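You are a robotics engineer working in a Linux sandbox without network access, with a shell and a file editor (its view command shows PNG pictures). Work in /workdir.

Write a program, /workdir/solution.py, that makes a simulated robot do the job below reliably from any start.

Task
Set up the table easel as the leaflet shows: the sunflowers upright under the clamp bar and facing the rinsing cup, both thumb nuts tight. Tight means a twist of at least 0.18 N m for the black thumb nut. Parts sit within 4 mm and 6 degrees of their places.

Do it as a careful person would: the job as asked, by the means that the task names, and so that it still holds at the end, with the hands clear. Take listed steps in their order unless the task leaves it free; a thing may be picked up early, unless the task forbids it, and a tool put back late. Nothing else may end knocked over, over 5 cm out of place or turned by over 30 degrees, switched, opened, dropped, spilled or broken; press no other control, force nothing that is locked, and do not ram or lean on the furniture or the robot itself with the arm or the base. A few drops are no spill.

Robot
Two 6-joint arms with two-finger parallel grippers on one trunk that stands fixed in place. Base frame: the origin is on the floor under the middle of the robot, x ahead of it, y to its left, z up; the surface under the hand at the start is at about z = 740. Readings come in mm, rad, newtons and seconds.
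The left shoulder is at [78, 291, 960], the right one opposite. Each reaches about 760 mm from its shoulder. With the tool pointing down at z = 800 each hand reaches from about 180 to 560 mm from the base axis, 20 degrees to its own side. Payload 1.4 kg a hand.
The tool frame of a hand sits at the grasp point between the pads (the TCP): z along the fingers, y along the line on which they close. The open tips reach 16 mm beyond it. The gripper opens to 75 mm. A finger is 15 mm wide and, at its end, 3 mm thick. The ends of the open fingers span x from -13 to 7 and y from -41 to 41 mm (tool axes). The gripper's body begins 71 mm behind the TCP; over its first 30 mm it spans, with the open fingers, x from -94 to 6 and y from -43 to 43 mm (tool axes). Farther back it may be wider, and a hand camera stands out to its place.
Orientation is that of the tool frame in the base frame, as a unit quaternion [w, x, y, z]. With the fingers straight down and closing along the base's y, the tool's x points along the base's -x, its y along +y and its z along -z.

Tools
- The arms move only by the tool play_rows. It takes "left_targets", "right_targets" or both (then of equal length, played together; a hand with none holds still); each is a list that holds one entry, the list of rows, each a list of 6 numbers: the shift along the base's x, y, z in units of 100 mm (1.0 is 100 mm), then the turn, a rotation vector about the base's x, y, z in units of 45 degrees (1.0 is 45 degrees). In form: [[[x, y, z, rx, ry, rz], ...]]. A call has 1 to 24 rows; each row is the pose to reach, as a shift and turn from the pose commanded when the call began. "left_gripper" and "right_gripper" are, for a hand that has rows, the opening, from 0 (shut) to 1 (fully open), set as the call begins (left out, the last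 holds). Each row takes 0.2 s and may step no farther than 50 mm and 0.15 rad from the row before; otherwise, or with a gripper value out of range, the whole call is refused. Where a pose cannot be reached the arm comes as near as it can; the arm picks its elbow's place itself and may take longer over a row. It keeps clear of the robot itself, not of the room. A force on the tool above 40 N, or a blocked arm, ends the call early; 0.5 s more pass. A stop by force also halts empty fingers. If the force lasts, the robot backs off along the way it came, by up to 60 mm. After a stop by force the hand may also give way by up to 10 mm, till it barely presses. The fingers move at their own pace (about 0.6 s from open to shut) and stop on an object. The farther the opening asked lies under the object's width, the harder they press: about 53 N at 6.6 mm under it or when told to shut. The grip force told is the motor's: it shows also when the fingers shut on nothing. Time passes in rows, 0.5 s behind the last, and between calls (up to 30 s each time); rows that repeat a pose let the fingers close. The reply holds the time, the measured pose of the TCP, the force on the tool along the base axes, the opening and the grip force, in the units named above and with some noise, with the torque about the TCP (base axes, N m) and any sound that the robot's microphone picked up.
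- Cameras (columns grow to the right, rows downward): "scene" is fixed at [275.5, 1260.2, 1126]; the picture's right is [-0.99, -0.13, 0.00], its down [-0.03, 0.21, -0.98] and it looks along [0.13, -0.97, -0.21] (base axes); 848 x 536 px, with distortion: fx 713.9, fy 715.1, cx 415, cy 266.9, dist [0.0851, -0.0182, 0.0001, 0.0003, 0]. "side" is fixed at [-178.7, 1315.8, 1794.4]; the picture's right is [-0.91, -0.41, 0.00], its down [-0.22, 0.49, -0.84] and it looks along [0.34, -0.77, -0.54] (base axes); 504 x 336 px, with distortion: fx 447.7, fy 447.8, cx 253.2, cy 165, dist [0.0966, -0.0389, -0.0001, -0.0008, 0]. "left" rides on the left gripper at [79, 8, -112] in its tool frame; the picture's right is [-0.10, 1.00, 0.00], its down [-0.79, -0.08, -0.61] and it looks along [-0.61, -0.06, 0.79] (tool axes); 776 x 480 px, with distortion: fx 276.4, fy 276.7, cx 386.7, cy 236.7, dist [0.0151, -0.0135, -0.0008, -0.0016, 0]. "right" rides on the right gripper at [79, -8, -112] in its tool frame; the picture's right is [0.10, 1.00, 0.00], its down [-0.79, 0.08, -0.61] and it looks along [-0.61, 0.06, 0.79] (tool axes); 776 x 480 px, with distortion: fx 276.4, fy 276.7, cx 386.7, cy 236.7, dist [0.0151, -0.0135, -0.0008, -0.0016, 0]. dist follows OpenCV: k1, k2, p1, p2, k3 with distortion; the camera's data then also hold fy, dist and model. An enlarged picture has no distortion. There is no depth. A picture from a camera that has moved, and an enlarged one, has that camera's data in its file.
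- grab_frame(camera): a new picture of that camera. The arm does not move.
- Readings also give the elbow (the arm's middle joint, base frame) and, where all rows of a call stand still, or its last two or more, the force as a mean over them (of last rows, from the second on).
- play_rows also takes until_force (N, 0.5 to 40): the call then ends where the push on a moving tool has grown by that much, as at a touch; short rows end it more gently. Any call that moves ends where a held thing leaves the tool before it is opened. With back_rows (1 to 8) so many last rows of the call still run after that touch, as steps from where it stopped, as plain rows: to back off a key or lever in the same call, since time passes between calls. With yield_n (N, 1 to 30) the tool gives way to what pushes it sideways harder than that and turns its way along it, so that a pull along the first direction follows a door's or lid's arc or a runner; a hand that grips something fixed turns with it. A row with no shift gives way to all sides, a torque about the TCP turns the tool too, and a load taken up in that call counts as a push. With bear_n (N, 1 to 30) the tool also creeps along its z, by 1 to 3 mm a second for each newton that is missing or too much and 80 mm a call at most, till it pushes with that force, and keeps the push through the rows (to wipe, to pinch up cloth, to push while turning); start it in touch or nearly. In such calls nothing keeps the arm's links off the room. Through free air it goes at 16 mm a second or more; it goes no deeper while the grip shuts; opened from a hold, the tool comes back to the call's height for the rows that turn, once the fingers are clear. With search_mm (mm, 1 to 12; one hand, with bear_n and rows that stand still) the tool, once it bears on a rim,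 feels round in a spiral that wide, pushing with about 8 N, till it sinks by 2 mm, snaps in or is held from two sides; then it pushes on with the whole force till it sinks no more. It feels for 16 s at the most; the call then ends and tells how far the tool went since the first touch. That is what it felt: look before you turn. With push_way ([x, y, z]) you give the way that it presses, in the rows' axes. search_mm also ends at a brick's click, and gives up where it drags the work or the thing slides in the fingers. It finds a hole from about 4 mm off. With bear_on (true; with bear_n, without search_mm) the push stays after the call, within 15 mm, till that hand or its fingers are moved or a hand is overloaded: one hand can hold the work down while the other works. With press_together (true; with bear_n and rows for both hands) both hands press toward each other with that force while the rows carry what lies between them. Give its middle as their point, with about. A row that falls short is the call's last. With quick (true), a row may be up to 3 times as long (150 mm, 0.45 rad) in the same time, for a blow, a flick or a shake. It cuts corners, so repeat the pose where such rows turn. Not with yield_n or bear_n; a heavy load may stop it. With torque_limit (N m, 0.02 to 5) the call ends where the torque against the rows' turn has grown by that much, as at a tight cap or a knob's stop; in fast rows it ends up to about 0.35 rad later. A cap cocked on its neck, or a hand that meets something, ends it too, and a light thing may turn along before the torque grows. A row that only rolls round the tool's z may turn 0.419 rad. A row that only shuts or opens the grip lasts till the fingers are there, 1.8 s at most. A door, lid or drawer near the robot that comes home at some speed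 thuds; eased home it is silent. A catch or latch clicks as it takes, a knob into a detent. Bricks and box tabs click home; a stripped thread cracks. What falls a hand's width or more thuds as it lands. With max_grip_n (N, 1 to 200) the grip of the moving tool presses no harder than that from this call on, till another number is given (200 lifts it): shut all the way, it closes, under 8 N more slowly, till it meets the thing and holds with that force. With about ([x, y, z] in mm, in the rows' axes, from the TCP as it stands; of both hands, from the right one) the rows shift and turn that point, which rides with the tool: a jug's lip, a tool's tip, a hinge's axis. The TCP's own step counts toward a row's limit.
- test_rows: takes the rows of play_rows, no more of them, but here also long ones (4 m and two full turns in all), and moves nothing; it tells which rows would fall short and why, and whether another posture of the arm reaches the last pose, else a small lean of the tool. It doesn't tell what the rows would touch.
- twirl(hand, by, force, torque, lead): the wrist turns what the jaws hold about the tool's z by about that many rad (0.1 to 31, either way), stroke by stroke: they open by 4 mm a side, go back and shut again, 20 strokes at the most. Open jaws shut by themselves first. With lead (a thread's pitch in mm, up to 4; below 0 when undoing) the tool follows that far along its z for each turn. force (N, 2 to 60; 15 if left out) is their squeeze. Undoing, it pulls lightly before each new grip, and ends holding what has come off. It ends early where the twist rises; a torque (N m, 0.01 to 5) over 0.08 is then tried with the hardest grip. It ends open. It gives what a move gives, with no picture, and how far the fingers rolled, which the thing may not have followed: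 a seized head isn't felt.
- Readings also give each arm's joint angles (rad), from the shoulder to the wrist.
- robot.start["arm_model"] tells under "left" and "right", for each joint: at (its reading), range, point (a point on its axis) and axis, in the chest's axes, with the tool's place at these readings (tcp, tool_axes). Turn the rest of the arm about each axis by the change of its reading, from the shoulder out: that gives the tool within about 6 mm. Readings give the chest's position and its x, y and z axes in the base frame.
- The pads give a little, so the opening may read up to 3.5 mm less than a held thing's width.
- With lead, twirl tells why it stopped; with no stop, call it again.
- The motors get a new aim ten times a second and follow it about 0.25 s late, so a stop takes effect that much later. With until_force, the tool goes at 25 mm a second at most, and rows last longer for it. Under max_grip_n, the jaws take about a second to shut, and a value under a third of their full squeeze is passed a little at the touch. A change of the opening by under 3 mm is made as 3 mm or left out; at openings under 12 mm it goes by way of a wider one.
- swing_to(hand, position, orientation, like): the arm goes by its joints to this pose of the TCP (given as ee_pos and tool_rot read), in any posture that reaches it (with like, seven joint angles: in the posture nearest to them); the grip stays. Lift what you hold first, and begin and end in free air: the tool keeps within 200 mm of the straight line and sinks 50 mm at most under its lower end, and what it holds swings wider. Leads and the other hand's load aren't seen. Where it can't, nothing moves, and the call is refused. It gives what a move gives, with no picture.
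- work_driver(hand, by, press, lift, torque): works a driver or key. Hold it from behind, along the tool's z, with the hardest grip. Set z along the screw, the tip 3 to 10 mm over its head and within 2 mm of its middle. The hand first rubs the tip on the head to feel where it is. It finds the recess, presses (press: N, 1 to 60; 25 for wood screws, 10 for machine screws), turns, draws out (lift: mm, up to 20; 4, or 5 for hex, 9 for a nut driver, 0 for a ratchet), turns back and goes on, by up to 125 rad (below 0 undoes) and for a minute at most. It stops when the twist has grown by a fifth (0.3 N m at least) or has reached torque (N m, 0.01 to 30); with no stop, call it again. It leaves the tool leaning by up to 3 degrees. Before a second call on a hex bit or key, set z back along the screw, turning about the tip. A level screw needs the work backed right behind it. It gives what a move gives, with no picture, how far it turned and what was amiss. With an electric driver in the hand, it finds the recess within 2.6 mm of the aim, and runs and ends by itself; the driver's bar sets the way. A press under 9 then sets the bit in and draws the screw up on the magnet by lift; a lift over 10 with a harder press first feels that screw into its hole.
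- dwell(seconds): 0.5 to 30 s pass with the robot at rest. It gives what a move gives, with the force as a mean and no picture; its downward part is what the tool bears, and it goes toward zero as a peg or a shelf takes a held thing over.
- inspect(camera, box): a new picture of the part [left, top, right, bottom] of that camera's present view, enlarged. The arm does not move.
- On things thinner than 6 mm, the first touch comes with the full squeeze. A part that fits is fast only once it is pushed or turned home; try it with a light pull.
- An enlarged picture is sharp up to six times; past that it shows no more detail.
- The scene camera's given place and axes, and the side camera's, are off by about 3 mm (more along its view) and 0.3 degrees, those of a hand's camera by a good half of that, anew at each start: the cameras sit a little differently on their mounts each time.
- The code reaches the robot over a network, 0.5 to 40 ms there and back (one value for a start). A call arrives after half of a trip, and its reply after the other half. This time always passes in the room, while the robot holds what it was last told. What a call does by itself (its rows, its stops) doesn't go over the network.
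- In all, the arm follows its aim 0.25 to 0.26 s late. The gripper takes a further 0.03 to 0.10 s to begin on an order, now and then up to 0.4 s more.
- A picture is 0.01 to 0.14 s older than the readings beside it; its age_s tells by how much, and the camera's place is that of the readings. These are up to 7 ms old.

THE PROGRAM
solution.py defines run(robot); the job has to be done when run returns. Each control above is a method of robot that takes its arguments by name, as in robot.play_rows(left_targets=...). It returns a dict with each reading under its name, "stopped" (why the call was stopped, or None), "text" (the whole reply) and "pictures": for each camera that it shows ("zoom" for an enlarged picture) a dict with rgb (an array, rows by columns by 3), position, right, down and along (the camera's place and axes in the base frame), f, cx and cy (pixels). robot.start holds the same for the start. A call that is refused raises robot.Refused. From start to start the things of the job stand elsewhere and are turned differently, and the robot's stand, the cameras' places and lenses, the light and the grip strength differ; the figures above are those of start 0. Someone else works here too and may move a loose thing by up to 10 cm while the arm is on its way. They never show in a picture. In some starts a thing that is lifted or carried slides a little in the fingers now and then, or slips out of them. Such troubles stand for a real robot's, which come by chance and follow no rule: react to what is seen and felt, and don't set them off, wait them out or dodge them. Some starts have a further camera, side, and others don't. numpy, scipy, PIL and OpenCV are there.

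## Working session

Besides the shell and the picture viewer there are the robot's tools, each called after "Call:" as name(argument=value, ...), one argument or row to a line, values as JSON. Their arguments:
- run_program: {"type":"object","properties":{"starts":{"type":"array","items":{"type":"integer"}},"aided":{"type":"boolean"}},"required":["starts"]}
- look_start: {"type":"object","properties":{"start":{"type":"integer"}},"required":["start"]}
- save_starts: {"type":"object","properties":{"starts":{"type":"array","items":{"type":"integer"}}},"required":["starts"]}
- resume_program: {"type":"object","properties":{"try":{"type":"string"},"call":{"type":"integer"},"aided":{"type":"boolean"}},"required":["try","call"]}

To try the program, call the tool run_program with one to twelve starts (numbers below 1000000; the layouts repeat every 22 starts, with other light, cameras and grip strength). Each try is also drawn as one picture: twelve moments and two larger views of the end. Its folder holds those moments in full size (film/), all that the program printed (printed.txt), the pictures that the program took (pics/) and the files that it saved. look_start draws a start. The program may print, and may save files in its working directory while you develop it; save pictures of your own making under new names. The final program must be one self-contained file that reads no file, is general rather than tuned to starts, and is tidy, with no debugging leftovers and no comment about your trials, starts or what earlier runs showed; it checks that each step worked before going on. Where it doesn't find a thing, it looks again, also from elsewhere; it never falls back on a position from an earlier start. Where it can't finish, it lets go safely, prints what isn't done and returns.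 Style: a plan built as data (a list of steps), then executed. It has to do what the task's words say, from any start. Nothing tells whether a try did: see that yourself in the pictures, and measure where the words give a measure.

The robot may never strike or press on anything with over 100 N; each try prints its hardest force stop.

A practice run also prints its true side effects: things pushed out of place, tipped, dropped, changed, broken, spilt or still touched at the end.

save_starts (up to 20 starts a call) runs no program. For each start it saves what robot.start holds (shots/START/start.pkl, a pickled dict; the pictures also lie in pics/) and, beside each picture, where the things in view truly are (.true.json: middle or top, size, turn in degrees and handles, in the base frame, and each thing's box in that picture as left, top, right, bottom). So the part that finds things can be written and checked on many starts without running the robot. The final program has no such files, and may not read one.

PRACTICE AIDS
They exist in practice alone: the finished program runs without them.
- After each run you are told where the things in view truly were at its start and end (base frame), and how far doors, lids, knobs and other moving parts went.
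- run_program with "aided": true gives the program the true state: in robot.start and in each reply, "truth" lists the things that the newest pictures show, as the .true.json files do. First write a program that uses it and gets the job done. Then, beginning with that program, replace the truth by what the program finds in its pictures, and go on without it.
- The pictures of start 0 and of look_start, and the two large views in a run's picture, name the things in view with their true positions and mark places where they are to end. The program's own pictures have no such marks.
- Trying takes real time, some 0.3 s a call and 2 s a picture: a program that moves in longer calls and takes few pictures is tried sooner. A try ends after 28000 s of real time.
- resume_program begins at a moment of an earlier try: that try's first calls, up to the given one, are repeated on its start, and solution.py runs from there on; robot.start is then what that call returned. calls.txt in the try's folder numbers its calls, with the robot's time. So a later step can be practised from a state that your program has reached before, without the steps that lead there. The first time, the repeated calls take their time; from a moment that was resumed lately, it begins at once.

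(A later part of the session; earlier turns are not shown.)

```bash
cd /workdir; cat src/a_geom.py src/b_shapes.py src/c_view.py
```

```text
"""Sets up the table easel: uprights, ledge, canvas, clamp bar, head bar, thumb nuts and rinsing cup.

The steps are listed in PLAN, at the end of the file. The parts are found by their colours and outlines, and then
followed by fitting their edges to pictures; the same fits correct the arms' and the cameras' errors. Each part is
set over its place by sight, eased down by feel and looked at once more after it is let go of.
Lengths are in millimetres, angles in radians, and poses are 4 x 4 matrices in the base frame unless said otherwise.
"""
import copy
import math
from collections import namedtuple

import cv2
import numpy as np
from scipy.ndimage import maximum_filter1d
from scipy.spatial import ConvexHull
from scipy.spatial.transform import Rotation

# ---------------------------------------------------------------- geometry

EX, EY, EZ = np.eye(3)
DEG = math.pi / 180
TABLE = 740.0


def unit(v):
    v = np.asarray(v, float)
    return v / np.linalg.norm(v, axis=-1, keepdims=True)


def wrap(a):
    return (a + math.pi) % (2 * math.pi) - math.pi


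def rot(v):
    return cv2.Rodrigues(np.asarray(v, float))[0]


def rotvec(R):
    return Rotation.from_matrix(R).as_rotvec()


def skew(v):
    return np.cross(np.eye(3), v)


def pose(p=(0, 0, 0), R=None):
    T = np.eye(4)
    T[:3, 3] = p
    if R is not None:
        T[:3, :3] = R
    return T


def flat_pose(x, y, yaw, z=TABLE):
    return pose((x, y, z), rot(EZ * yaw))


def inv(T):
    return pose(-T[:3, :3].T @ T[:3, 3], T[:3, :3].T)


def apply(T, P):
    return np.asarray(P, float) @ T[..., :3, :3].swapaxes(-1, -2) + (T[:3, 3] if T.ndim == 2 else T[:, None, :3, 3])


def shifted(T, d):
    return pose(d) @ T


def turned(T, v, about):
    R = rot(v)
    return pose(about + R @ (T[:3, 3] - about), R @ T[:3, :3])


def yaw_of(T):
    return math.atan2(T[1, 0], T[0, 0])


def gap(A, B):
    """Shift and turn (base axes) that lead from pose A to pose B."""
    return B[:3, 3] - A[:3, 3], rotvec(B[:3, :3] @ A[:3, :3].T)


def between(A, B, s):
    d, r = gap(A, B)
    return pose(A[:3, 3] + s * d, rot(s * r) @ A[:3, :3])


def tool_axes(heading, lean):
    """Fingers down, leaning by `lean` so that they point toward `heading`; the camera trails."""
    return rot(EZ * heading) @ rot(-EY * lean) @ np.diag([-1.0, 1.0, -1.0])


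# ---------------------------------------------------------------- kinematics

SIDE = {"left": 1.0, "right": -1.0}
OTHER = {"left": "right", "right": "left"}
UPPER, FORE, FORE_RISE, WRIST, HAND = 264.0, 245.0, 60.0, 74.0, np.array([44.0, 0.0, 166.3])
FLIP = np.diag([-1.0, 1.0, -1.0])
Q_LOW = np.array([-2.5, -1.536, 0.035, -1.536, -1.536, -2.059])
Q_HIGH = np.array([2.5, 2.059, 3.054, 1.536, 1.536, 2.059])


def arm_base(hand):
    return np.array([60.0, 300.0 * SIDE[hand], 960.0])


def joints_of(hand, reading):
    """The seven joint readings as six angles that turn the same way on both arms."""
    s = SIDE[hand]
    r = reading
    return np.array([-s * r[0], r[1], r[3], r[4], s * (r[5] - math.pi / 2), s * r[6]])


def chain(hand, q):
    """Points and axes of the six joints, and the tool's pose, for one posture or an array of them."""
    q = np.asarray(q, float)
    angles = np.stack([q[..., 0], q[..., 1], q[..., 1] + q[..., 2] - math.pi / 2,
                       q[..., 1:4].sum(-1) - math.pi, q[..., 4], q[..., 5]])[..., None]
    c, s = np.cos(angles), np.sin(angles)
    out, side = c[0] * EX + s[0] * EY, c[0] * EY - s[0] * EX
    p1 = arm_base(hand) + 0 * out
    p2 = p1 + 20.0 * out
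    p3 = p2 + UPPER * (s[1] * out + c[1] * EZ)
    p4 = p3 + FORE * (c[2] * out - s[2] * EZ) + FORE_RISE * (s[2] * out + c[2] * EZ)
    wx, wz = c[3] * out - s[3] * EZ, s[3] * out + c[3] * EZ
    p5 = p4 - WRIST * wz
    by, bz = c[4] * side + s[4] * wz, c[4] * wz - s[4] * side
    T = np.zeros(q.shape[:-1] + (4, 4))
    T[..., :3, :3] = np.stack([-c[5] * wx - s[5] * by, c[5] * by - s[5] * wx, -bz], -1)
    T[..., :3, 3], T[..., 3, 3] = p5 + T[..., :3, :3] @ HAND, 1.0
    return np.stack([p1, p2, p3, p4, p5, p5], -2), np.stack([EZ + 0 * out, side, side, side, wx, bz], -2), T


def forward(hand, q):
    return chain(hand, q)[2]


def inverse(hand, T):
    """Joint angles (elbow up) for one tool pose or an array of them; out of reach the elbow is straight."""
    R = T[..., :3, :3]
    w = T[..., :3, 3] - R @ HAND - arm_base(hand)
    a = np.arctan2(w[..., 1], w[..., 0])
    ca, sa, M = np.cos(a)[..., None], np.sin(a)[..., None], R @ FLIP
    m0, m1 = ca * M[..., 0, :] + sa * M[..., 1, :], ca * M[..., 1, :] - sa * M[..., 0, :]
    pitch = np.arctan2(m0[..., 2], M[..., 2, 2])
    r = np.hypot(w[..., 0], w[..., 1]) - 20.0 + WRIST * np.sin(pitch)
    h = w[..., 2] + WRIST * np.cos(pitch)
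    fore = math.hypot(FORE, FORE_RISE)
    k = np.clip((r * r + h * h - UPPER ** 2 - fore ** 2) / (2 * UPPER * fore), -1, 1)
    bend = np.arccos(k)
    q2 = np.arctan2(r, h) - np.arctan2(fore * np.sin(bend), UPPER + fore * k)
    q3 = bend + math.atan2(FORE_RISE, FORE)
    return np.stack([a, q2, q3, wrap(pitch + math.pi - q2 - q3), np.arcsin(np.clip(-m1[..., 2], -1, 1)),
                     np.arctan2(m1[..., 0], m1[..., 1])], -1)


def slack(q):
    """How far (rad) a posture is from its nearest limit, a straight elbow or a folded wrist."""
    limits = np.minimum(q - Q_LOW, Q_HIGH - q).min(-1)
    return np.minimum(limits, np.minimum((q[..., 2] - 0.42) * 0.5, (1.4 - np.abs(q[..., 4])) * 0.7))
# ---------------------------------------------------------------- shapes of the parts

OUTER, RIM = 0, 1
BEVEL = 0.15


class Solid:
    """A convex body, kept as its corners and its bounding planes."""

    def __init__(self, corners):
        self.corners = np.asarray(corners, float)
        planes = ConvexHull(self.corners).equations
        _, first = np.unique(np.round(planes, 4) + 0.0, axis=0, return_index=True)
        self.normals, self.offsets = planes[first, :3], planes[first, 3]
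        self.middle = (self.corners.min(0) + self.corners.max(0)) / 2
        self.radius = np.linalg.norm(self.corners - self.middle, axis=1).max()

    def distance(self, P):
        return (P @ self.normals.T + self.offsets).max(-1)

    def skin(self, spacing):
        """Points spread over the surface, corners included."""
        points = [self.corners]
        for a, b, c in self.corners[ConvexHull(self.corners).simplices]:
            n = int(2 * max(np.linalg.norm(b - a), np.linalg.norm(c - a), np.linalg.norm(c - b)) / spacing) + 1
            u, v = np.divmod(np.arange((n + 1) ** 2), n + 1)
            points.append((a + np.outer(u, b - a) / n + np.outer(v, c - a) / n)[u + v <= n])
        points = np.vstack(points)
        first = np.unique(np.round(points / spacing), axis=0, return_index=True)[1]
        return np.unique(np.vstack([self.corners, points[first]]), axis=0)

    def hides(self, eye, P, grow):
        """Which of the points P lie behind this body, grown by so much, as seen from eye."""
        start = self.normals @ eye + self.offsets - grow
        slope = (P - eye) @ self.normals.T
        slope[np.abs(slope) < 1e-9] = 1e-9
        t = -start / slope
        enter = np.where(slope < 0, t, 0.0).max(1)
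        leave = np.where(slope > 0, t, 1.0).min(1)
        return np.maximum(enter, 0.0) < np.minimum(leave, 1.0)


def cuboid(lo, hi):
    return Solid([[x, y, z] for x in (lo[0], hi[0]) for y in (lo[1], hi[1]) for z in (lo[2], hi[2])])


def drum(radius, z0, z1, x=0.0, y=0.0):
    a = np.arange(12) * math.pi / 6
    return Solid([[x + radius * math.cos(t), y + radius * math.sin(t), z] for t in a for z in (z0, z1)])


class Shape:
    """A part as points along its edges (for pictures) and convex bodies (for hiding and clearance)."""

    def __init__(self, wood_below=-np.inf):
        self.wood_below, self.solids, self.rounds, self.rows = wood_below, [], [], []

    def line(self, a, b, n1, n2, kind):
        inward = BEVEL * (n1 + n2) if kind == OUTER else 0.0
        a, b = np.array(a, float) - inward, np.array(b, float) - inward
        length = np.linalg.norm(b - a)
        count = int(np.clip(length / 2.0, 5, 40))
        for s in np.linspace(1.5 / length, 1 - 1.5 / length, count):
            self.rows.append(np.r_[a + s * (b - a), unit(b - a), n1, n2, kind, self.edge_count()])
        self.rows[-1][-1] += 0.5

    def edge_count(self):
        return math.ceil(self.rows[-1][-1]) if self.rows else 0

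    def box(self, lo, hi, without=None):
        """A block; `without` = (axis, end) leaves out the edges of one face."""
        self.solids.append(cuboid(lo, hi))
        ends, axes = np.array([lo, hi], float), np.eye(3)
        for k in range(3):
            i, j = (k + 1) % 3, (k + 2) % 3
            for u in (0, 1):
                for v in (0, 1):
                    if without in ((i, u), (j, v)):
                        continue
                    a = ends[u, i] * axes[i] + ends[v, j] * axes[j]
                    self.line(a + lo[k] * axes[k], a + hi[k] * axes[k],
                              (2 * u - 1) * axes[i], (2 * v - 1) * axes[j], OUTER)
        return self

    def slot(self, x, y, z, wide, deep, face=1):
        c = [np.array([x + i * wide / 2, y + j * deep / 2, z]) for i, j in ((-1, -1), (1, -1), (1, 1), (-1, 1))]
        for k, wall in enumerate((EY, -EX, -EY, EX)):
            self.line(c[k], c[(k + 1) % 4], face * EZ, wall, RIM)
        return self

    def ring(self, x, y, z, radius, face=1, kind=RIM):
        count = 4 * int(np.clip(radius, 4, 12))
        for k in range(count):
            a = 2 * math.pi * (k + 0.5) / count
            out = np.array([math.cos(a), math.sin(a), 0.0])
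            self.rows.append(np.r_[np.array([x, y, z]) + radius * out, np.cross(EZ, out), face * EZ,
                                   out if kind == OUTER else -out, kind, self.edge_count()])
            if (k + 1) % (count // 4) == 0:
                self.rows[-1][-1] += 0.5
        return self

    def round(self, radius, z0, z1):
        self.solids.append(drum(radius, z0, z1))
        self.rounds.append((radius, z0, z1))
        return self

    def done(self):
        self.rows = np.array(self.rows)
        self.rows[:, -1] = np.floor(self.rows[:, -1])
        corners = np.vstack([s.corners for s in self.solids])
        self.lo, self.hi = corners.min(0), corners.max(0)
        self.middle, self.radius = (self.lo + self.hi) / 2, np.linalg.norm(self.hi - self.lo) / 2
        self.corners = corners
        self.skin = np.vstack([s.skin(11.0) for s in self.solids])
        return self

    def edges(self, eye):
        """Rows (point, tangent, two face normals, kind, edge number) of the edges turned toward eye."""
        rows, number = [self.rows], self.rows[-1, -1]
        reach, toward = math.hypot(eye[0], eye[1]), math.atan2(eye[1], eye[0])
        for radius, z0, z1 in self.rounds:
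            for sign in (-1, 1) if reach > 1.5 * radius else ():
                a = toward + sign * math.acos(radius / reach)
                out, number = np.array([math.cos(a), math.sin(a), 0.0]), number + 1
                front = np.array([math.cos(toward), math.sin(toward), 0.0])
                rows.append([np.r_[radius * out + z * EZ, EZ, front, unit(out - 0.3 * front), OUTER, number]
                             for z in np.linspace(z0 + 1, z1 - 1, int(np.clip((z1 - z0) / 1.5, 4, 16)))])
        rows = np.vstack(rows)
        sight = unit(eye - rows[:, :3])
        f1, f2 = (sight * rows[:, 6:9]).sum(1), (sight * rows[:, 9:12]).sum(1)
        facing = np.where(rows[:, 12] == OUTER, np.maximum(f1, f2), f1)
        keep = facing > 0.08
        return rows[keep], f1[keep], f2[keep]


# The frames of the foot and the bars sit midway between the two posts, with the easel's front toward -y.
POST_X, BEAM_TOP, PLATE_TOP, RECESS_Y = 60.0, 40.0, 18.0, -75.0
SHOULDER, POST_TOP, STUD_TOP = 62.0, 236.0, 258.6
GROOVE_Y = -21.0
MORTISE, LEDGE_GROOVE, CLAMP_GROOVE, RECESS = 36.0, 14.8, 7.0, 12.0


def build_shapes():
    foot = Shape(np.inf).box((-110, -22, 0), (110, 22, BEAM_TOP)).ring(0, RECESS_Y, PLATE_TOP, 25.0)
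    foot.box((-90, -110, 0), (90, -22, PLATE_TOP), (1, 1)).box((-90, 22, 0), (90, 60, PLATE_TOP), (1, 0))
    post = Shape(POST_TOP + 0.1).box((-13, -7, 0), (13, 7, SHOULDER), (2, 1))
    post.box((-9, -7, SHOULDER), (9, 7, POST_TOP), (2, 0))
    post.round(2.7, POST_TOP, STUD_TOP).ring(0, 0, STUD_TOP, 2.5, 1, OUTER)
    ledge = Shape(np.inf).box((-108, -36, 0), (108, 14, 26)).slot(0, GROOVE_Y, 26, 184.2, 16.6)
    clamp = Shape(np.inf).box((-82, -38, 0), (82, 14, 18))
    head = Shape(np.inf).box((-85, -12, 0), (85, 12, 14))
    for s in (-1, 1):
        foot.slot(s * POST_X, 0, BEAM_TOP, 26.8, 14.6)
        ledge.slot(s * POST_X, 0, 26, 19.1, 14.8).slot(s * POST_X, 0, 0, 19.1, 14.8, -1)
        clamp.slot(s * POST_X, 0, 18, 19.1, 14.9).slot(s * POST_X, 0, 0, 19.1, 14.9, -1)
        head.ring(s * POST_X, 0, 14, 3.8).ring(s * POST_X, 0, 0, 3.8, -1)
        post.line((13 * s, -7, SHOULDER), (13 * s, 7, SHOULDER), EZ, s * EX, OUTER)
    cup = Shape().round(24, 0, 50).ring(0, 0, 50, 24, 1, OUTER).ring(0, 0, 0.3, 24, -1, OUTER).ring(0, 0, 50, 22.4)
    nut = Shape().round(13.8, 5, 13).ring(0, 0, 14, 13.2, 1, OUTER).ring(0, 0, 4.2, 13.2, -1, OUTER)
    nut.ring(0, 0, 14, 2.8).ring(0, 0, 0, 2.8, -1).ring(0, 0, 0, 9, -1)
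    nut.solids += [drum(9, 0, 5), drum(13.2, 13, 14)]
    leaflet = Shape()
    leaflet.solids.append(Solid([[x, y, z] for x in (-210, 210) for y, z in ((0, 0), (152, 264), (192, 0))]))
    up, face = unit([0, 152, 262]), unit([0, -262, 152])
    for s in (-1, 1):
        leaflet.line((210 * s, 0, 2), (210 * s, 152, 264), face, s * EX, OUTER)
    leaflet.line((-210, 0, 2), (210, 0, 2), face, -up, OUTER)
    leaflet.line((-210, 152, 264), (210, 152, 264), face, up, OUTER)
    shapes = dict(foot=foot, post=post, ledge=ledge, clamp=clamp, head=head, cup=cup, nut=nut, leaflet=leaflet,
                  canvas=Shape().box((-90, -7.5, 0), (90, 7.5, 130)),
                  block=Shape(np.inf).box((-105, -30, 0), (105, 30, 18)))
    return {kind: shape.done() for kind, shape in shapes.items()}


SHAPES = build_shapes()

# ---------------------------------------------------------------- the robot's own shape

FINGER = [(-9, 0, 16), (7, 0, 16), (-9, 3.5, 16), (7, 3.5, 16), (7, 11, -25), (7, 25, -58), (7, 25, -71),
          (7, 0, -71), (-94, 0, -71), (-94, 12, -71), (-94, 0, -63), (-94, 12, -63)]
FINGERS = {s: Solid(np.array(FINGER) * (1, s, 1)) for s in (-1, 1)}
FINGER_SKIN = FINGERS[1].skin(9.0)
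PALM = [cuboid((-94, -46, -101), (6, 46, -71)), drum(33, -225, -101, x=-44), cuboid((-20, -12, -130), (80, 12, -114)),
        cuboid((72, -20, -140), (104, 20, -108))]
PALM_SKIN = np.vstack([s.skin(18.0) for s in PALM])
PALM_BALLS = np.array([(-20, 0, -85, 55), (-68, 0, -85, 55), (-44, 0, -135, 38), (-44, 0, -195, 40), (30, 0, -122, 22),
                       (60, 0, -122, 20), (88, 0, -124, 24), (-35, 0, -50, 48), (-5, 0, -10, 32)], float)
BALL = Solid(unit([(i, j, k) for i in (-1, 0, 1) for j in (-1, 0, 1) for k in (-1, 0, 1) if i or j or k]))
CHEST = cuboid((-90, -440, 780), (168, 440, 862))
TRUNK = [CHEST, drum(55, 860, 1800), drum(50, 860, 970, 60, 300), drum(50, 860, 970, 60, -300)]
# The arms stay out of the room to either side of the table.
SURROUNDINGS = [cuboid((150, 690, 700), (1200, 1200, 1020)), cuboid((150, -1300, 700), (1200, -800, 1100))]


def hand_skin(opening):
    side = FINGER_SKIN + (0, opening / 2, 0)
    return np.vstack([side, side * (1, -1, 1), PALM_SKIN])


def arm_balls(points, axes):
    """Centres and radii of balls that cover the links from the shoulder to the wrist."""
    p2, p3, p4, p5 = (points[..., k, :] for k in (1, 2, 3, 4))
    fore = unit(p4 - p3)
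    lift = np.cross(fore, axes[..., 1, :])
    centres = [p2 + s * (p3 - p2) for s in (0.0, 0.2, 0.4, 0.6, 0.8, 1.0)]
    centres += [p3 + s * (p4 - p3) + 55 * (1 - s) * lift for s in (0.15, 0.32, 0.49, 0.66, 0.83, 1.0)]
    centres += [p5, p5 + 62 * axes[..., 4, :]]
    return np.stack(centres, -2), np.array([46.0] * 6 + [40.0] * 6 + [38.0, 46.0])
# ---------------------------------------------------------------- pictures

Fit = namedtuple("Fit", "error information pull found expected support")


class View:
    """One picture with its lens; points are given in the camera's axes."""

    def __init__(self, picture):
        axes = np.column_stack([picture["right"], picture["down"], picture["along"]])
        u, _, vt = np.linalg.svd(axes)
        self.given = pose(picture["position"], u @ vt)
        self.f = np.array([picture["f"], picture.get("fy", picture["f"])], float)
        self.centre = np.array([picture["cx"], picture["cy"]], float)
        self.dist = np.asarray(picture.get("dist", np.zeros(5)), float)
        self.rgb = np.ascontiguousarray(picture["rgb"], np.uint8)
        self.size = np.array(self.rgb.shape[1::-1])
        self.smooth = cv2.GaussianBlur(self.rgb.astype(np.float32), (0, 0), 0.8)

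    def project(self, P):
        z = np.maximum(P[..., 2], 1.0)
        x, y = np.clip(P[..., 0] / z, -2.2, 2.2), np.clip(P[..., 1] / z, -2.2, 2.2)
        k1, k2, p1, p2, k3 = self.dist
        r2 = np.minimum(x * x + y * y, 3.6)
        k = 1 + r2 * (k1 + r2 * (k2 + r2 * k3))
        u = x * k + 2 * p1 * x * y + p2 * (r2 + 2 * x * x)
        v = y * k + 2 * p2 * x * y + p1 * (r2 + 2 * y * y)
        return np.stack([u, v], -1) * self.f + self.centre

    def shows(self, P, border=4):
        uv = self.project(P)
        return (P[..., 2] > 15) & (uv > border).all(-1) & (uv < self.size - 1 - border).all(-1)

    def box(self, P):
        """The part of the picture that takes in the points, or None if they lie outside it."""
        if not self.shows(P, -20).any():
            return None
        uv = np.clip(self.project(P[P[:, 2] > 15]), 0, self.size)
        lo, hi = uv.min(0), uv.max(0)
        size = self.size * np.clip(((hi - lo) / self.size).max(), 1 / 6, 1.0)
        corner = np.clip((lo + hi - size) / 2, 0, self.size - size)
        return [int(v) for v in np.r_[corner, corner + size]]

    def enlarged(self, box):
        """The lens of an enlarged picture of this box, without its pixels."""
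        view, zoom = copy.copy(self), self.size[0] / (box[2] - box[0])
        view.f, view.centre = self.f * zoom, (self.centre - box[:2]) * zoom
        return view

    def colours(self, uv):
        uv = uv.astype(np.float32)
        return cv2.remap(self.smooth, uv[..., 0], uv[..., 1], cv2.INTER_LINEAR, borderMode=cv2.BORDER_REPLICATE)


def redness(rgb):
    return np.log((rgb[..., 0] + 6.0) / (rgb[..., 1] + 6.0))


def hidden(eye, P, bodies):
    """Which points lie behind any of the bodies, each given as (solid, pose, margin)."""
    out = np.zeros(len(P), bool)
    if not len(P):
        return out
    sight = unit(P - eye)
    for solid, T, grow in bodies:
        c = apply(T, solid.middle) - eye
        near = (c @ c - (sight @ c) ** 2 < (solid.radius + abs(grow)) ** 2) & ~out
        if near.any():
            back = inv(T)
            out[near] = solid.hides(apply(back, eye), apply(back, P[near]), grow)
    return out


class Edges:
    """The edge points of a part that a picture should show."""

    def __init__(self, view, camera, shape, T, bodies):
        eye = camera[:3, 3]
        rows, f1, f2 = shape.edges(apply(inv(T), eye))
        W = apply(T, rows[:, :3])
        W[np.abs(W[:, 2] - TABLE) < 0.45, 2] += 0.3
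        P = apply(inv(camera), W)
        turn = camera[:3, :3].T @ T[:3, :3]
        uv = view.project(P)
        along = view.project(P + 0.5 * rows[:, 3:6] @ turn.T) - uv
        length = np.linalg.norm(along, axis=1) + 1e-9
        scale = view.f[0] / np.maximum(P[:, 2], 1.0)
        grazing = (rows[:, 12] == OUTER) & (np.minimum(f1, f2) > 0) & (np.minimum(f1, f2) < 0.08)
        keep = view.shows(P) & (length > 0.12 * scale) & ~grazing
        keep[keep] = ~hidden(eye, W[keep], bodies + [(solid, T, -0.6) for solid in shape.solids])
        cells = np.column_stack([rows[:, 13], uv // 4])[keep]
        index = np.flatnonzero(keep)[np.sort(np.unique(cells, axis=0, return_index=True)[1])]
        rows, f1, f2, P = rows[index], f1[index], f2[index], P[index]
        self.view, self.wooden, self.edge = view, rows[:, 2] < shape.wood_below, rows[:, 13].astype(int)
        self.uv, self.along, self.scale = uv[index], along[index] / length[index, None], scale[index]
        self.normal = np.column_stack([self.along[:, 1], -self.along[:, 0]])
        outward = view.project(P + 0.3 * (rows[:, 6:9] + rows[:, 9:12]) @ turn.T) - self.uv
        self.normal *= np.where((outward * self.normal).sum(1) < 0, -1.0, 1.0)[:, None]
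        self.outline = (rows[:, 12] == OUTER) & (np.minimum(f1, f2) < 0)
        self.inner = rows[:, 12] == RIM
        n = self.normal * view.f / P[:, 2:]
        g = np.column_stack([n, -(n * P[:, :2]).sum(1) / P[:, 2]]) @ camera[:3, :3].T
        self.gradient = np.hstack([g, np.cross(W[index] - apply(T, shape.middle), g)])
        self.noise = np.hypot(0.35, 0.17 * self.scale)
        count = np.bincount(self.edge)[self.edge] if len(index) else np.zeros(0)
        self.share = 1.0 / (1.0 + count / 4.0)

    def __len__(self):
        return len(self.uv)

    def nearest(self, reach):
        """For each point and each whole offset across its edge: the offset and worth of the nearest real edge."""
        steps = np.arange(-reach - 4, reach + 5)
        uv = self.uv[:, None] + steps[:, None] * self.normal[:, None]
        rgb = sum(self.view.colours(uv + k * self.along[:, None]) for k in (-2, 0, 2)) / 3
        change = rgb[:, 4:-2] - rgb[:, 2:-4]
        tone = change.mean(-1)
        size = np.sqrt(tone ** 2 + 6.0 * ((change - tone[..., None]) ** 2).mean(-1))
        a, b, c = size[:, :-2], size[:, 1:-1], size[:, 2:]
        strength = b / (rgb[:, 4:-4].mean(-1) + 25.0)
        worth = (b >= a) & (b > c) & (strength > 0.028) & (b > 0.35 * maximum_filter1d(b, 9, axis=1))
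        worth = worth * strength / (strength + 0.05)
        if self.wooden.any():
            red = redness(rgb)
            inside, outside = red[:, 1:-7], red[:, 7:-1]
            wooden = np.where(self.outline[:, None], inside, np.minimum(inside, outside))
            wooden = np.where(self.inner[:, None], np.maximum(inside, outside), wooden)
            worth[self.wooden] *= np.clip((wooden[self.wooden] + 0.02) / 0.12, 0.0, 1.0)
        worth[worth < 0.15] = 0.0
        place = steps[4:-4] + np.clip(0.5 * (a - c) / np.minimum(a - 2 * b + c, -1e-9), -0.5, 0.5)
        index = np.arange(2 * reach + 1)
        below = np.maximum.accumulate(np.where(worth > 0, index, -1000), axis=1)
        above = np.minimum.accumulate(np.where(worth > 0, index, 1000)[:, ::-1], axis=1)[:, ::-1]
        pick = np.clip(np.where(index - below <= above - index, below, above), 0, 2 * reach)
        return np.take_along_axis(place, pick, 1), np.take_along_axis(worth, pick, 1)


def align(view, camera, shape, T, spread, bodies):
    """Fit a part's edges to a picture, from a pose T whose error (about its middle) has covariance `spread`.

    Returns the pose's error, the information that the picture holds on it, the share and the number of the
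    expected edges that were found, and what the found ones and all of them would tell of the pose.
    """
    middle = apply(T, shape.middle)
    stiff = np.linalg.inv(spread + np.diag([1e-4] * 3 + [1e-8] * 3))
    x, around, rng = np.zeros(6), spread, np.random.default_rng(0)
    for stage in range(5):
        edges = Edges(view, camera, shape, shifted(turned(T, x[3:], middle), x[:3]), bodies)
        if len(edges) < 10:
            return None
        G, each = edges.gradient, np.arange(len(edges))
        doubt = np.percentile(np.sqrt(np.maximum(((G @ around) * G).sum(1), 0)), 85)
        reach = int(np.clip(3 * doubt + 3 * edges.noise.max(), 4, 90))
        place, worth = edges.nearest(reach)
        moves = np.zeros((1, 6))
        if doubt > 1.0:
            draws = rng.standard_normal((int(np.clip(14 * doubt, 16, 160)), 6))
            moves = np.vstack([moves, 1.2 * draws @ np.linalg.cholesky(around + 1e-10 * np.eye(6)).T])
        pairs = (G[:, :, None] * G[:, None, :]).reshape(-1, 36)
        for width in (0.5, 0.35, 0.2, 0.1, 0.05, 0.0, 0.0, 0.0) if doubt > 1.0 else (0.0,) * 4:
            at = moves @ G.T
            column = np.clip(np.rint(at).astype(int) + reach, 0, 2 * reach)
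            found, soft = place[each, column], np.maximum(edges.noise, 0.4 * width * doubt)
            agree = worth[each, column] / (1 + ((found - at) / (2.5 * soft)) ** 2) ** 2
            weight = agree * edges.share / soft ** 2
            H, b = (weight @ pairs).reshape(-1, 6, 6), (weight * found) @ G
            moves = np.linalg.solve(H + stiff, (b - stiff @ x)[..., None])[..., 0]
        total = x + moves
        best = np.argmax(agree @ np.sqrt(edges.share) * 1.5 - 0.5 * ((total @ stiff) * total).sum(1))
        pull = b[best] + H[best] @ x
        x, moved = total[best], np.abs(moves[best] @ G.T).max()
        around = spread * (0.15 if moved > 12 and stage < 2 else 0.0) + np.linalg.inv(H[best] + stiff)
        if moved < 0.7:
            break
    hit = (worth[each, column[best]] > 0) & (np.abs(found[best] - at[best]) < 3.0 * edges.noise)
    weights = np.sqrt(edges.share)
    support = (np.array([hit, np.ones(len(hit))]) * edges.share / edges.noise ** 2 @ pairs).reshape(2, 6, 6)
    return Fit(x, H[best], pull, float(hit @ weights / weights.sum()), float(weights.sum()), support)
```

```bash
cd /workdir; cat src/d_world.py src/e_space.py src/f_rig.py
```

```text
# ---------------------------------------------------------------- what is known of the scene

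SEEN = 0.62
PIVOT = np.array([400.0, 0.0, 850.0])
PLAY = np.array([0.12, 0.05, 0.02, 0.03, 0.10, 0.06]) * DEG
WOBBLE = np.array([0.07, 0.07, 0.07, 0.16, 0.13, 0.09]) * DEG
# An arm's errors: joint offsets, their slopes, passing errors, base shift and tilt, camera shift and tilt.
OFFSET, SLOPE, PASSING, BASE, MOUNT = (slice(6 * k, 6 * k + 6) for k in range(5))
ARM_DOUBT = np.r_[np.array([1.2, 0.8, 0.8, 2.0, 2.0, 2.0]) * DEG, np.array([0.2, 0.3, 0.2, 0.3, 0.45, 0.15]) * DEG,
                  WOBBLE, 6.0, 6.0, 5.0, 0.4 * DEG, 0.7 * DEG, 1e-5, 1.5, 1.5, 2.2, np.full(3, 0.2 * DEG)]
CAMERA_DOUBT = np.r_[3.0, 3.0, 5.0, np.full(3, 0.3 * DEG)]
PARTS = dict(foot="foot", leaflet="leaflet", canvas="canvas", block="block", ledge="ledge", post1="post", post2="post",
             clamp="clamp", head="head", cup="cup", nut1="nut", nut2="nut")


def doubt(shift, turn):
    """Standard deviations of a pose: millimetres along and degrees about three axes."""
    return np.r_[np.ones(3) * shift, np.ones(3) * turn * DEG]


def carry(T, point=(0, 0, 0)):
    """Maps a small shift and turn in a frame's own axes, about a point of it, to one about PIVOT in base axes."""
    R = T[:3, :3]
    return np.block([[R, skew(apply(T, point) - PIVOT) @ R], [np.zeros((3, 3)), R]])


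def nudge(T, x, point=(0, 0, 0)):
    R, point = rot(x[3:]), np.asarray(point, float)
    return T @ pose(x[:3] + point - R @ point, R)


def besides(screens, part):
    return [body for owner, bodies in screens.items() if owner is not part for body in bodies]


class Part:
    """A thing and its pose (`local`) in its parent's frame: the room (None), a hand or the foot."""

    def __init__(self, name, kind, first):
        self.name, self.kind, self.shape = name, kind, SHAPES[kind]
        self.at = slice(first, first + 6)
        self.parent = self.local = self.rest = self.last = None
        self.sure = self.fitted = self.dropped = False
        self.misses = 0

    @property
    def known(self):
        return self.local is not None


class World:
    """A Kalman filter over the arms' errors, the cameras' errors and the poses of the parts."""

    def __init__(self, start):
        self.arm = {"left": 0, "right": 30}
        self.fixed = {"scene": slice(60, 66), "side": slice(66, 72)}
        self.parts = {name: Part(name, kind, 72 + 6 * k) for k, (name, kind) in enumerate(PARTS.items())}
        self.x = np.zeros(72 + 6 * len(PARTS))
        self.P = np.diag(np.r_[ARM_DOUBT, ARM_DOUBT, CAMERA_DOUBT, CAMERA_DOUBT, np.ones(6 * len(PARTS))] ** 2)
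        self.lens = {name: View(picture) for name, picture in start["pictures"].items()}
        self.q, self.play, self.mount, self.opening = {}, {}, {}, {}
        self.flex = {hand: np.zeros(6) for hand in SIDE}
        for hand in SIDE:
            self.errors(hand)[OFFSET][1], self.errors(hand)[BASE][4] = 0.6 * DEG, -0.8 * DEG
            self.q[hand], self.play[hand] = joints_of(hand, start["arm_model"][hand]["at"]), np.zeros(6)
            self.mount[hand] = inv(forward(hand, self.q[hand])) @ self.lens[hand].given
            self.opening[hand] = start[hand + "_width"]

    def errors(self, hand):
        return self.x[self.arm[hand]:self.arm[hand] + 30]

    def present(self):
        return [part for part in self.parts.values() if part.known]

    def held(self, hand):
        return next((part for part in self.parts.values() if part.parent == hand), None)

    def assembly(self, part):
        """A part and the rigid parts that are fitted to it."""
        return [part] + [p for p in self.present() if p.parent is part and p.fitted and p.kind != "canvas"]

    def carrier(self, part):
        """The hand that carries a part, by itself or by what it sits on; None if it stands on the table."""
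        return self.carrier(part.parent) if isinstance(part.parent, Part) else part.parent

    # The arms

    @staticmethod
    def bends(q):
        bend = q - (0.0, 0.4, 1.5, 1.0, 0.0, 0.0)
        bend[..., 3] = np.tanh(3 * (math.pi - q[..., 1:4].sum(-1)) - 1.0)
        return bend

    def twist(self, hand, q):
        e = self.errors(hand)
        return e[OFFSET] + e[SLOPE] * self.bends(q) + e[PASSING] + self.play[hand] + self.flex[hand]

    def base(self, hand):
        return nudge(np.eye(4), self.errors(hand)[BASE], arm_base(hand))

    def tool(self, hand, q=None):
        """The tool's true pose at these joint readings."""
        q = self.q[hand] if q is None else q
        return self.base(hand) @ forward(hand, q + self.twist(hand, q))

    def joints(self, hand, T):
        """The joint readings at which the tool truly has this pose."""
        q = inverse(hand, inv(self.base(hand)) @ T)
        return q - self.twist(hand, q - self.twist(hand, q))

    def balls(self, hand, q=None, palm=True):
        """Centres and radii of balls that cover an arm."""
        q = self.q[hand] if q is None else q
        points, axes, T = chain(hand, q + self.twist(hand, q))
        centres, radii = arm_balls(points, axes)
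        if palm:
            centres, radii = np.vstack([centres, apply(T, PALM_BALLS[:, :3])]), np.r_[radii, PALM_BALLS[:, 3]]
        return apply(self.base(hand), centres), radii

    def moved(self, hand, q):
        step = q - self.q[hand]
        self.q[hand] = q
        self.play[hand] = np.clip(self.play[hand] - step, -PLAY, PLAY)
        kept = np.exp(-np.maximum(np.abs(step) - 0.0012, 0) / 0.06 - max(np.linalg.norm(step) - 0.003, 0) / 0.3)
        i = np.arange(6) + self.arm[hand] + PASSING.start
        self.x[i] *= kept
        self.P[i] *= kept[:, None]
        self.P[:, i] *= kept
        self.P[i, i] += WOBBLE ** 2 * (1 - kept ** 2)

    def flexed(self, hand, flex):
        """The links bend under a push by this much more than the joints read."""
        self.mistrust(hand, np.minimum(0.4 * np.abs(flex - self.flex[hand]), WOBBLE))
        self.flex[hand] = flex

    def mistrust(self, hand, sigma):
        """An arm's joints may be off by this much more."""
        i = np.arange(6) + self.arm[hand] + PASSING.start
        self.P[i, i] += np.square(sigma)

    # Frames: a hand's name, a part, or None for the room

    def place(self, frame):
        if frame is None:
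            return np.eye(4)
        return self.tool(frame) if isinstance(frame, str) else self.place(frame.parent) @ frame.local

    def sensitivity(self, frame):
        if isinstance(frame, Part):
            J = self.sensitivity(frame.parent)
            J[:, frame.at] = carry(self.place(frame), frame.shape.middle)
            return J
        J = np.zeros((6, len(self.x)))
        if frame is not None:
            q, base = self.q[frame], self.base(frame)
            points, axes, _ = chain(frame, q + self.twist(frame, q))
            axes = axes @ base[:3, :3].T
            joints = np.vstack([np.cross(axes, PIVOT - apply(base, points)).T, axes.T])
            J[:, self.arm[frame]:self.arm[frame] + 24] = np.hstack(
                [joints, joints * self.bends(q), joints, carry(base, arm_base(frame))])
        return J

    def camera(self, name):
        if name in SIDE:
            return nudge(self.tool(name) @ self.mount[name], self.errors(name)[MOUNT])
        return nudge(self.lens[name].given, self.x[self.fixed[name]])

    def camera_sensitivity(self, name):
        J = self.sensitivity(name if name in SIDE else None)
        at = slice(self.arm[name] + MOUNT.start, self.arm[name] + MOUNT.stop) if name in SIDE else self.fixed[name]
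        J[:, at] = carry(self.camera(name))
        return J

    # Changing what is known

    def remember(self):
        return self.x.copy(), self.P.copy(), [part.local for part in self.parts.values()]

    def recall(self, memory):
        self.x, self.P = memory[0].copy(), memory[1].copy()
        for part, local in zip(self.parts.values(), memory[2]):
            part.local = local

    def put(self, part, parent, local, sigma):
        part.parent, part.local, part.sure, part.misses = parent, local, True, 0
        self.P[part.at] = self.P[:, part.at] = 0.0
        self.loosen(part, sigma)

    def loosen(self, part, sigma, axes=None):
        """The part may have moved by sigma along and about the given axes (its own, if none are given)."""
        A = np.eye(6) if axes is None else np.linalg.solve(carry(self.place(part), part.shape.middle), carry(axes))
        self.P[part.at, part.at] += A @ np.diag(np.square(sigma)) @ A.T

    def sway(self, degrees):
        """Each post may have leaned by so much in its mortise, taking along all that is on it."""
        A = np.zeros((len(self.x), 2, 2))
        for part in self.present():
            if part.parent is self.parts["foot"] and part.kind != "cup":
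                x, _, z = apply(part.local, part.shape.middle) - (BEAM_TOP - MORTISE / 2) * EZ
                bar = part.kind not in ("post", "nut")
                for k, side in enumerate(np.array([-0.5, 0.5]) / POST_X):
                    share = 0.5 + side * x
                    moves = np.array([[-z * share * EY, share * EX - bar * side * z * EZ],
                                      [z * share * EX, (not bar) * share * EY]])
                    A[part.at, k] = (moves @ part.local[:3, :3]).reshape(2, 6).T
        A = A.reshape(-1, 4) * degrees * DEG
        self.P += A @ A.T

    def attach(self, part, parent):
        T = self.place(part)
        A = np.eye(len(self.x))
        change = self.sensitivity(part.parent) - self.sensitivity(parent)
        A[part.at] += np.linalg.solve(carry(T, part.shape.middle), change)
        self.P = A @ self.P @ A.T
        part.parent, part.local = parent, inv(self.place(parent)) @ T

    def relabel(self, part, turn):
        """Give a symmetric part another of its equivalent frames."""
        A = np.kron(np.eye(2), turn[:3, :3].T)
        part.local = part.local @ turn
        self.P[part.at] = A @ self.P[part.at]
        self.P[:, part.at] = self.P[:, part.at] @ A.T

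    def learn(self, J, information, pull):
        PJ = self.P @ J.T
        gain = PJ @ np.linalg.inv(np.eye(len(J)) + information @ J @ PJ)
        dx = gain @ pull
        self.P -= gain @ information @ PJ.T
        self.P = (self.P + self.P.T) / 2
        self.x[:72] += dx[:72]
        for part in self.present():
            part.local = nudge(part.local, dx[part.at], part.shape.middle)

    def assume(self, part, frame, local, axes, sigma):
        """Take in that a part has this pose in a frame, to within sigma along and about the given axes."""
        J = np.linalg.solve(carry(axes), self.sensitivity(part) - self.sensitivity(frame))
        D = inv(axes) @ self.place(frame) @ local @ inv(self.place(part)) @ axes
        self.learn(J, np.diag(sigma ** -2.0), np.r_[D[:3, 3], rotvec(D[:3, :3])] / sigma ** 2)

    # Pictures

    def arm_bodies(self, hand, q=None, margin=6.0, opening=None):
        q = self.q[hand] if q is None else q
        T, half = self.tool(hand, q), (self.opening[hand] if opening is None else opening) / 2
        bodies = [(FINGERS[s], T @ pose((0, s * half, 0)), margin / 3) for s in (-1, 1)]
        bodies += [(solid, T, margin) for solid in PALM]
        return bodies + [(BALL, pose(c), r) for c, r in zip(*self.balls(hand, q, palm=False))]

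    def screens(self, camera, q=None):
        """Everything that may stand in a camera's way, by owner; for a hand's camera, with that arm in posture q."""
        bodies = {part: [(solid, T, -0.6) for T in [self.place(part)] for solid in part.shape.solids]
                  for part in self.present() if part.sure}
        for hand in SIDE:
            arm = self.arm_bodies(hand, q if hand == camera else None)
            bodies[hand] = arm[:4] + arm[6:] if hand == camera else arm
        return {**bodies, None: [(CHEST, np.eye(4), 5.0)]}

    def fit(self, view, camera, part, screens=None, spread=None):
        T = self.place(part)
        J = np.linalg.solve(carry(pose(apply(T, part.shape.middle))),
                            self.sensitivity(part) - self.camera_sensitivity(camera))
        spread = J @ self.P @ J.T if spread is None else spread
        bodies = besides(screens or self.screens(camera), part)
        return J, align(view, self.camera(camera), part.shape, T, spread, bodies)

    def take_in(self, part, J, fit):
        floor = np.diag((doubt(1.0, 0.3) if part.kind == "leaflet" else doubt(0.08, 0.04)) ** 2)
        trust = 0.3 if part.kind in ("leaflet", "canvas") else 1.0
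        soften = np.linalg.inv(np.eye(6) + fit.information @ floor) * trust
        self.learn(J, soften @ fit.information, soften @ fit.pull)

    def see(self, view, camera, parts=None):
        """Refine the parts from a picture; returns the fit of each that should show in it."""
        result, screens = {}, self.screens(camera)
        for part in parts or sorted(self.present(), key=lambda p: (p.shape.wood_below < 0, -p.shape.radius)):
            J, fit = self.fit(view, camera, part, screens) if part.sure else (None, None)
            if fit is None:
                continue
            result[part.name] = fit
            if fit.found > SEEN:
                self.take_in(part, J, fit)
                if np.abs(fit.error[:3]).max() > 1.0:
                    screens = self.screens(camera)
        return result
# ---------------------------------------------------------------- room to move

CRUISE, DICE = 20.0, np.random.default_rng(0)
JOINT_COST = np.array([1.6, 1.4, 1.2, 0.9, 0.9, 0.7])


class Space:
    """What one arm, with this opening and this load, has to keep clear of.

    `load` is a list of (shape, pose in the tool's frame); `scene` maps parts to their poses.
    """

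    def __init__(self, world, hand, opening, load=(), scene=None, alone=False, trunk=True):
        self.world, self.hand, self.load = world, hand, list(load)
        if scene is None:
            scene = {part: world.place(part) for part in world.present() if world.carrier(part) != hand}
        skin = hand_skin(opening)
        self.own = len(skin)
        self.points = np.vstack([skin] + [apply(local, shape.skin) for shape, local in load])
        self.spare = np.zeros(len(self.points))
        self.spare[:self.own] = np.clip(-0.07 * skin[:, 2], 0.0, 7.0)
        self.centre = (self.points.min(0) + self.points.max(0)) / 2
        self.radius = np.linalg.norm(self.points - self.centre, axis=1).max() + 40.0
        self.bodies = [(solid, inv(T), 8.0 if part.kind == "leaflet" else 0.0)
                       for part, T in scene.items() for solid in part.shape.solids]
        self.bodies += [(solid, np.eye(4), 5.0) for solid in TRUNK + SURROUNDINGS if trunk]
        self.other = None if alone else world.balls(OTHER[hand])

    def hand_clearance(self, T):
        """The least gap (mm, 40 at most) between the hand or its load and the things around, for an array of poses."""
        P, centre = apply(T, self.points), apply(T, self.centre[None])[:, 0]
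        gaps = np.minimum((P[..., 2] - self.spare).min(1) - TABLE, 40.0)
        for solid, back, extra in self.bodies:
            near = solid.distance(apply(back, centre)) < self.radius
            if near.any():
                distances = solid.distance(apply(back, P[near])) - self.spare - extra
                gaps[near] = np.minimum(gaps[near], distances.min(1))
        return gaps

    def clearance(self, q):
        """The same for the whole arm, for an array of postures."""
        T = self.world.tool(self.hand, q)
        P = apply(T, self.points)
        balls, radii = self.world.balls(self.hand, q, palm=False)
        gaps = np.minimum(self.hand_clearance(T), (balls[..., 2] - radii).min(1) - 8.0 - TABLE)
        for solid, back, extra in self.bodies:
            gaps = np.minimum(gaps, (solid.distance(apply(back, balls[:, 3:])) - radii[3:]).min(1) - 6.0 - extra)
        gaps = np.minimum(gaps, self.gap_to_balls(P[:, :self.own:3], balls[:, :5], radii[:5]) + 5.0)
        if self.load:
            gaps = np.minimum(gaps, self.gap_to_balls(P[:, self.own::2], balls[:, :12], radii[:12]))
        if self.other is not None:
            gaps = np.minimum(gaps, self.gap_to_other(q))
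        return gaps

    def gap_to_other(self, q):
        centres, sizes = self.other
        balls, radii = self.world.balls(self.hand, q, palm=False)
        links = (np.linalg.norm(balls[:, :, None] - centres, axis=-1) - radii[:, None] - sizes).min((1, 2))
        P = apply(self.world.tool(self.hand, q), self.points[::2])
        return np.minimum(links, self.gap_to_balls(P, centres[None], sizes)) - 8.0

    @staticmethod
    def gap_to_balls(P, centres, radii):
        squares = (P * P).sum(-1)[..., None] - 2 * P @ centres.swapaxes(1, 2) + (centres * centres).sum(-1)[:, None]
        return (np.sqrt(np.maximum(squares.min(1), 0.0)) - radii).min(1)

    def route(self, start, goal, tries=500):
        """Postures that lead from start to goal by free straight stretches in joint space, or None."""
        ends = np.array([start, goal])
        tight = np.minimum(self.clearance(ends), CRUISE) - 2.0
        narrow = min(slack(ends).min() - 0.01, 0.03)

        def free(a, b):
            """The postures on the way from a to b, as far as it is free, and whether that is all the way."""
            q = np.linspace(a, b, int(span(b - a) / 0.06) + 3)
            need = np.minimum((tight + 35.0 * span(q[:, None] - ends)).min(1), CRUISE)
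            for first in range(1, len(q), 5):
                some = slice(first, first + 5)
                blocked = (self.clearance(q[some]) < need[some]) | (slack(q[some]) < narrow)
                if blocked.any():
                    return q[:first + blocked.argmax()], False
            return q, True

        def grow(tree, target):
            """A tree holds ways from one end; lengthen the one that ends nearest to the target."""
            way = tree[span(np.array([way[-1] for way in tree]) - target).argmin()]
            q, arrived = free(way[-1], target)
            tree += [way + [posture] for posture in q[1:][::-1][0 if arrived else 1::5][::-1]]
            return way + [target] if arrived else None

        if free(start, goal)[1]:
            return [start, goal]
        trees = [[[start]], [[goal]]]
        for k in range(tries):
            tree, count = trees[k % 2], len(trees[k % 2])
            grow(tree, self.near(tree[DICE.integers(count)][-1]))
            rest = len(tree) > count and grow(trees[1 - k % 2], tree[-1][-1])
            if rest:
                way = tree[-1] + rest[-2::-1]
                return straightened(way[::-1] if k % 2 else way, lambda a, b: free(a, b)[1])
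        return None

    def near(self, q):
        """A posture to try from q: by the joints, or with the tool shifted (mostly up and back) and swung round."""
        if DICE.random() < 0.35:
            return np.clip(q + DICE.normal(0, 0.6, 6) / JOINT_COST, Q_LOW, Q_HIGH)
        T = forward(self.hand, q)
        shift = DICE.normal(50 * EZ - 40 * T[:3, 2], 70) * DICE.uniform(0.4, 1.6)
        return inverse(self.hand, shifted(turned(T, DICE.normal(0, 0.5) * DICE.random() * EZ, T[:3, 3]), shift))


def span(step):
    return np.linalg.norm(step * JOINT_COST, axis=-1)


def straightened(way, free):
    """The way without needless corners, and with those that stay drawn in."""
    for _ in range(3):
        short, done = [way[0]], 0
        for k in range(1, len(way)):
            if k > done:
                done = next((j for j in range(len(way) - 1, k, -1) if free(short[-1], way[j])), k)
                short.append(way[done])
        way = short
        for k in range(1, len(way) - 1):
            corner = way[k] + DICE.uniform(0.2, 0.5) * ((way[k - 1] + way[k + 1]) / 2 - way[k])
            if free(way[k - 1], corner) and free(corner, way[k + 1]):
                way[k] = corner
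    return way
# ---------------------------------------------------------------- moving and looking

ROW_SHIFT, ROW_TURN, ROWS = 49.0, 0.147, 24
FRICTION = np.array([0.2, 0.75, 0.65, 0.55, 0.5, 0.4]) * DEG
FLEX, ASTRAY = 0.08, 9.0 * DEG
STIFFNESS = np.array([70.0, 70.0, 60.0, 18.0, 22.0, 14.0]) * 1000


class Setback(Exception):
    """Something did not work out."""


class Drive:
    """Keeps, for one arm, the commanded pose and how far each joint trails its command."""

    def __init__(self, hand, q):
        self.hand, self.aim = hand, forward(hand, q)
        self.way, self.strain = np.zeros(6), np.zeros(6)
        self.lead = np.column_stack([np.zeros(6), FRICTION])
        self.spread = np.array([np.diag([0.5 * DEG, 0.2 * DEG]) ** 2] * 6)

    def command(self, path, strain):
        """The commanded poses that drag the joints along a path, and strain them so much besides."""
        path = np.vstack([path[0], path[1:] + strain])
        if slack(path).min() < min(slack(path[0]), 0.0) - 0.02:
            raise Setback(f"the {self.hand} arm cannot reach so far")
        commands, last, self.strain = [], path[0].copy(), strain
        for q in path[1:]:
            moving = np.abs(q - last) > 0.02 * DEG
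            self.way[moving], last[moving] = np.sign(q - last)[moving], q[moving]
            commands.append(q + self.lead[:, 0] + self.way * self.lead[:, 1])
        return forward(self.hand, np.clip(commands, Q_LOW + 0.002, Q_HIGH - 0.002))

    def astray(self, q):
        return np.abs(inverse(self.hand, self.aim) - self.strain - q).max() > ASTRAY

    def learn(self, before, q):
        trail, travel = inverse(self.hand, self.aim) - q, min(np.linalg.norm(q - before), 1.0)
        for k in np.flatnonzero(self.way):
            self.spread[k] += np.diag([0.3 * DEG, 0.1 * DEG]) ** 2 * (travel + 0.03)
            h = np.array([1.0, self.way[k]])
            gain = self.spread[k] @ h / (h @ self.spread[k] @ h + (0.18 * DEG) ** 2)
            self.lead[k] += gain * (trail[k] - h @ self.lead[k])
            self.spread[k] -= np.outer(gain, h @ self.spread[k])
        self.lead[:, 1] = np.clip(self.lead[:, 1], 0.5 * FRICTION, 2.0 * FRICTION)

    def reset(self, q):
        """After a stop the command is only known to lie near the arm."""
        self.aim, self.way, self.strain = forward(self.hand, q), np.zeros(6), np.zeros(6)
        self.lead[:, 0] = 0.0
        self.spread[:, 0, 0] += (0.7 * DEG) ** 2


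class Rig:
    """The robot's controls, in terms of postures and true poses."""

    def __init__(self, robot, world):
        self.robot, self.world, self.reply = robot, world, robot.start
        self.drives = {hand: Drive(hand, world.q[hand]) for hand in SIDE}

    def read(self, reply):
        self.reply = reply
        for hand in SIDE:
            q = joints_of(hand, reply[hand + "_joint angles"])
            points, axes, T = chain(hand, q)
            J = np.cross(axes, T[:3, 3] - points).T
            miss = reply[hand + "_ee_pos"] - T[:3, 3]
            self.world.moved(hand, q + J.T @ np.linalg.solve(J @ J.T + 4000 * np.eye(3), miss))
            self.world.opening[hand] = reply[hand + "_width"]
        return reply.get("stopped")

    def play(self, hand, poses, opening=None, **options):
        """Send commanded poses as rows; tells why the robot stopped early, if it did."""
        drive, steps = self.drives[hand], []
        for A, B in zip([drive.aim, *poses], poses):
            d, r = gap(A, B)
            n = int(max(np.linalg.norm(d) / ROW_SHIFT, np.linalg.norm(r) / ROW_TURN)) + 1
            steps += [between(A, B, k / n) for k in range(1, n + 1)]
        self.world.flexed(hand, np.zeros(6))
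        if opening is not None:
            options[hand + "_gripper"] = float(np.clip(opening / 75.0, 0.0, 1.0))
        for first in range(0, len(steps), ROWS):
            moves = [gap(drive.aim, T) for T in steps[first:first + ROWS]]
            rows = [np.r_[d / 100, r / (45 * DEG)].tolist() for d, r in moves]
            try:
                stopped = self.read(self.robot.play_rows(**{hand + "_targets": [rows]}, **options))
            except self.robot.Refused as refusal:
                raise Setback(f"a move was refused: {refusal}") from None
            drive.aim = steps[first:first + ROWS][-1]
            if not stopped and drive.astray(self.world.q[hand]):
                stopped = "it fell short of its aim"
            if stopped:
                drive.reset(self.world.q[hand])
                return stopped
        return None

    def follow(self, hand, postures, pace=1.0, **options):
        """Move through the postures, at a share of the top speed and gently at both ends."""
        drive, before = self.drives[hand], self.world.q[hand]
        corners = [before, *postures]
        fine = np.vstack([before] + [np.linspace(a, b, int(np.abs(b - a).max() / 0.02) + 2)[1:]
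                                     for a, b in zip(corners, corners[1:])])
        T = forward(hand, fine)
        turns = np.arccos(np.clip(((T[1:, :3, :3] * T[:-1, :3, :3]).sum((1, 2)) - 1) / 2, -1, 1))
        shifts = np.linalg.norm(np.diff(T[:, :3, 3], axis=0), axis=1)
        length = np.r_[0.0, np.cumsum(np.maximum(shifts / 42.0, turns / 0.125) + 1e-9)] / pace
        count = int(length[-1] + 1.9) if length[-1] > 0.3 else 1
        speeds = np.minimum(np.minimum(np.arange(count) + 1.0, count - np.arange(count) - 0.4) / 2, 1.0)
        times = np.r_[0.0, np.cumsum(speeds)] / speeds.sum() * length[-1]
        path = np.column_stack([np.interp(times, length, column) for column in fine.T])
        stopped = self.play(hand, drive.command(path, np.zeros(6)), **options)
        if not stopped:
            drive.learn(before, self.world.q[hand])
        return stopped

    def slide(self, hand, *targets, pace=0.6, **options):
        """Move the tool on straight lines through true poses."""
        poses = []
        for A, B in zip([self.world.tool(hand), *targets], targets):
            d, r = gap(A, B)
            n = int(max(np.linalg.norm(d) / 12.0, np.linalg.norm(r) / 0.06)) + 1
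            poses += [between(A, B, k / n) for k in range(1, n + 1)]
        return self.follow(hand, self.world.joints(hand, np.array(poses)), pace, **options)

    def settle(self, hand, T, point, shift=0.4, turn=0.4, tries=5):
        """Bring the tool to a pose, with a point that is fixed to it within `shift` mm; tells how far off it is."""
        for attempt in range(tries + 1):
            now = self.world.tool(hand)
            miss = apply(now @ inv(T), point) - point
            off = max(np.linalg.norm(miss * (1, 1, 0.4)), np.linalg.norm(gap(now, T)[1]) / DEG * shift / turn)
            if off < shift or attempt == tries or self.slide(hand, T, pace=0.3):
                return off

    def bear(self, hand, poses, point, force, **options):
        """Move through true poses in touch with something, pushing at a point with a force besides."""
        points, axes, _ = chain(hand, self.world.q[hand])
        strain = np.cross(axes, point - points) @ force / STIFFNESS
        path = np.vstack([self.world.q[hand], self.world.joints(hand, np.array(poses))])
        stopped = self.play(hand, self.drives[hand].command(path, strain), **options)
        self.world.flexed(hand, FLEX * (self.world.q[hand] - path[-1] - strain))
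        return stopped

    def grip(self, hand, opening, rows=1, **options):
        return self.play(hand, [self.drives[hand].aim] * rows, opening, **options)

    def picture(self, camera, box=None):
        if box is None:
            picture = self.robot.grab_frame(camera=camera)["pictures"][camera]
        else:
            picture = self.robot.inspect(camera=camera, box=box)["pictures"]["zoom"]
        return View(picture)
```

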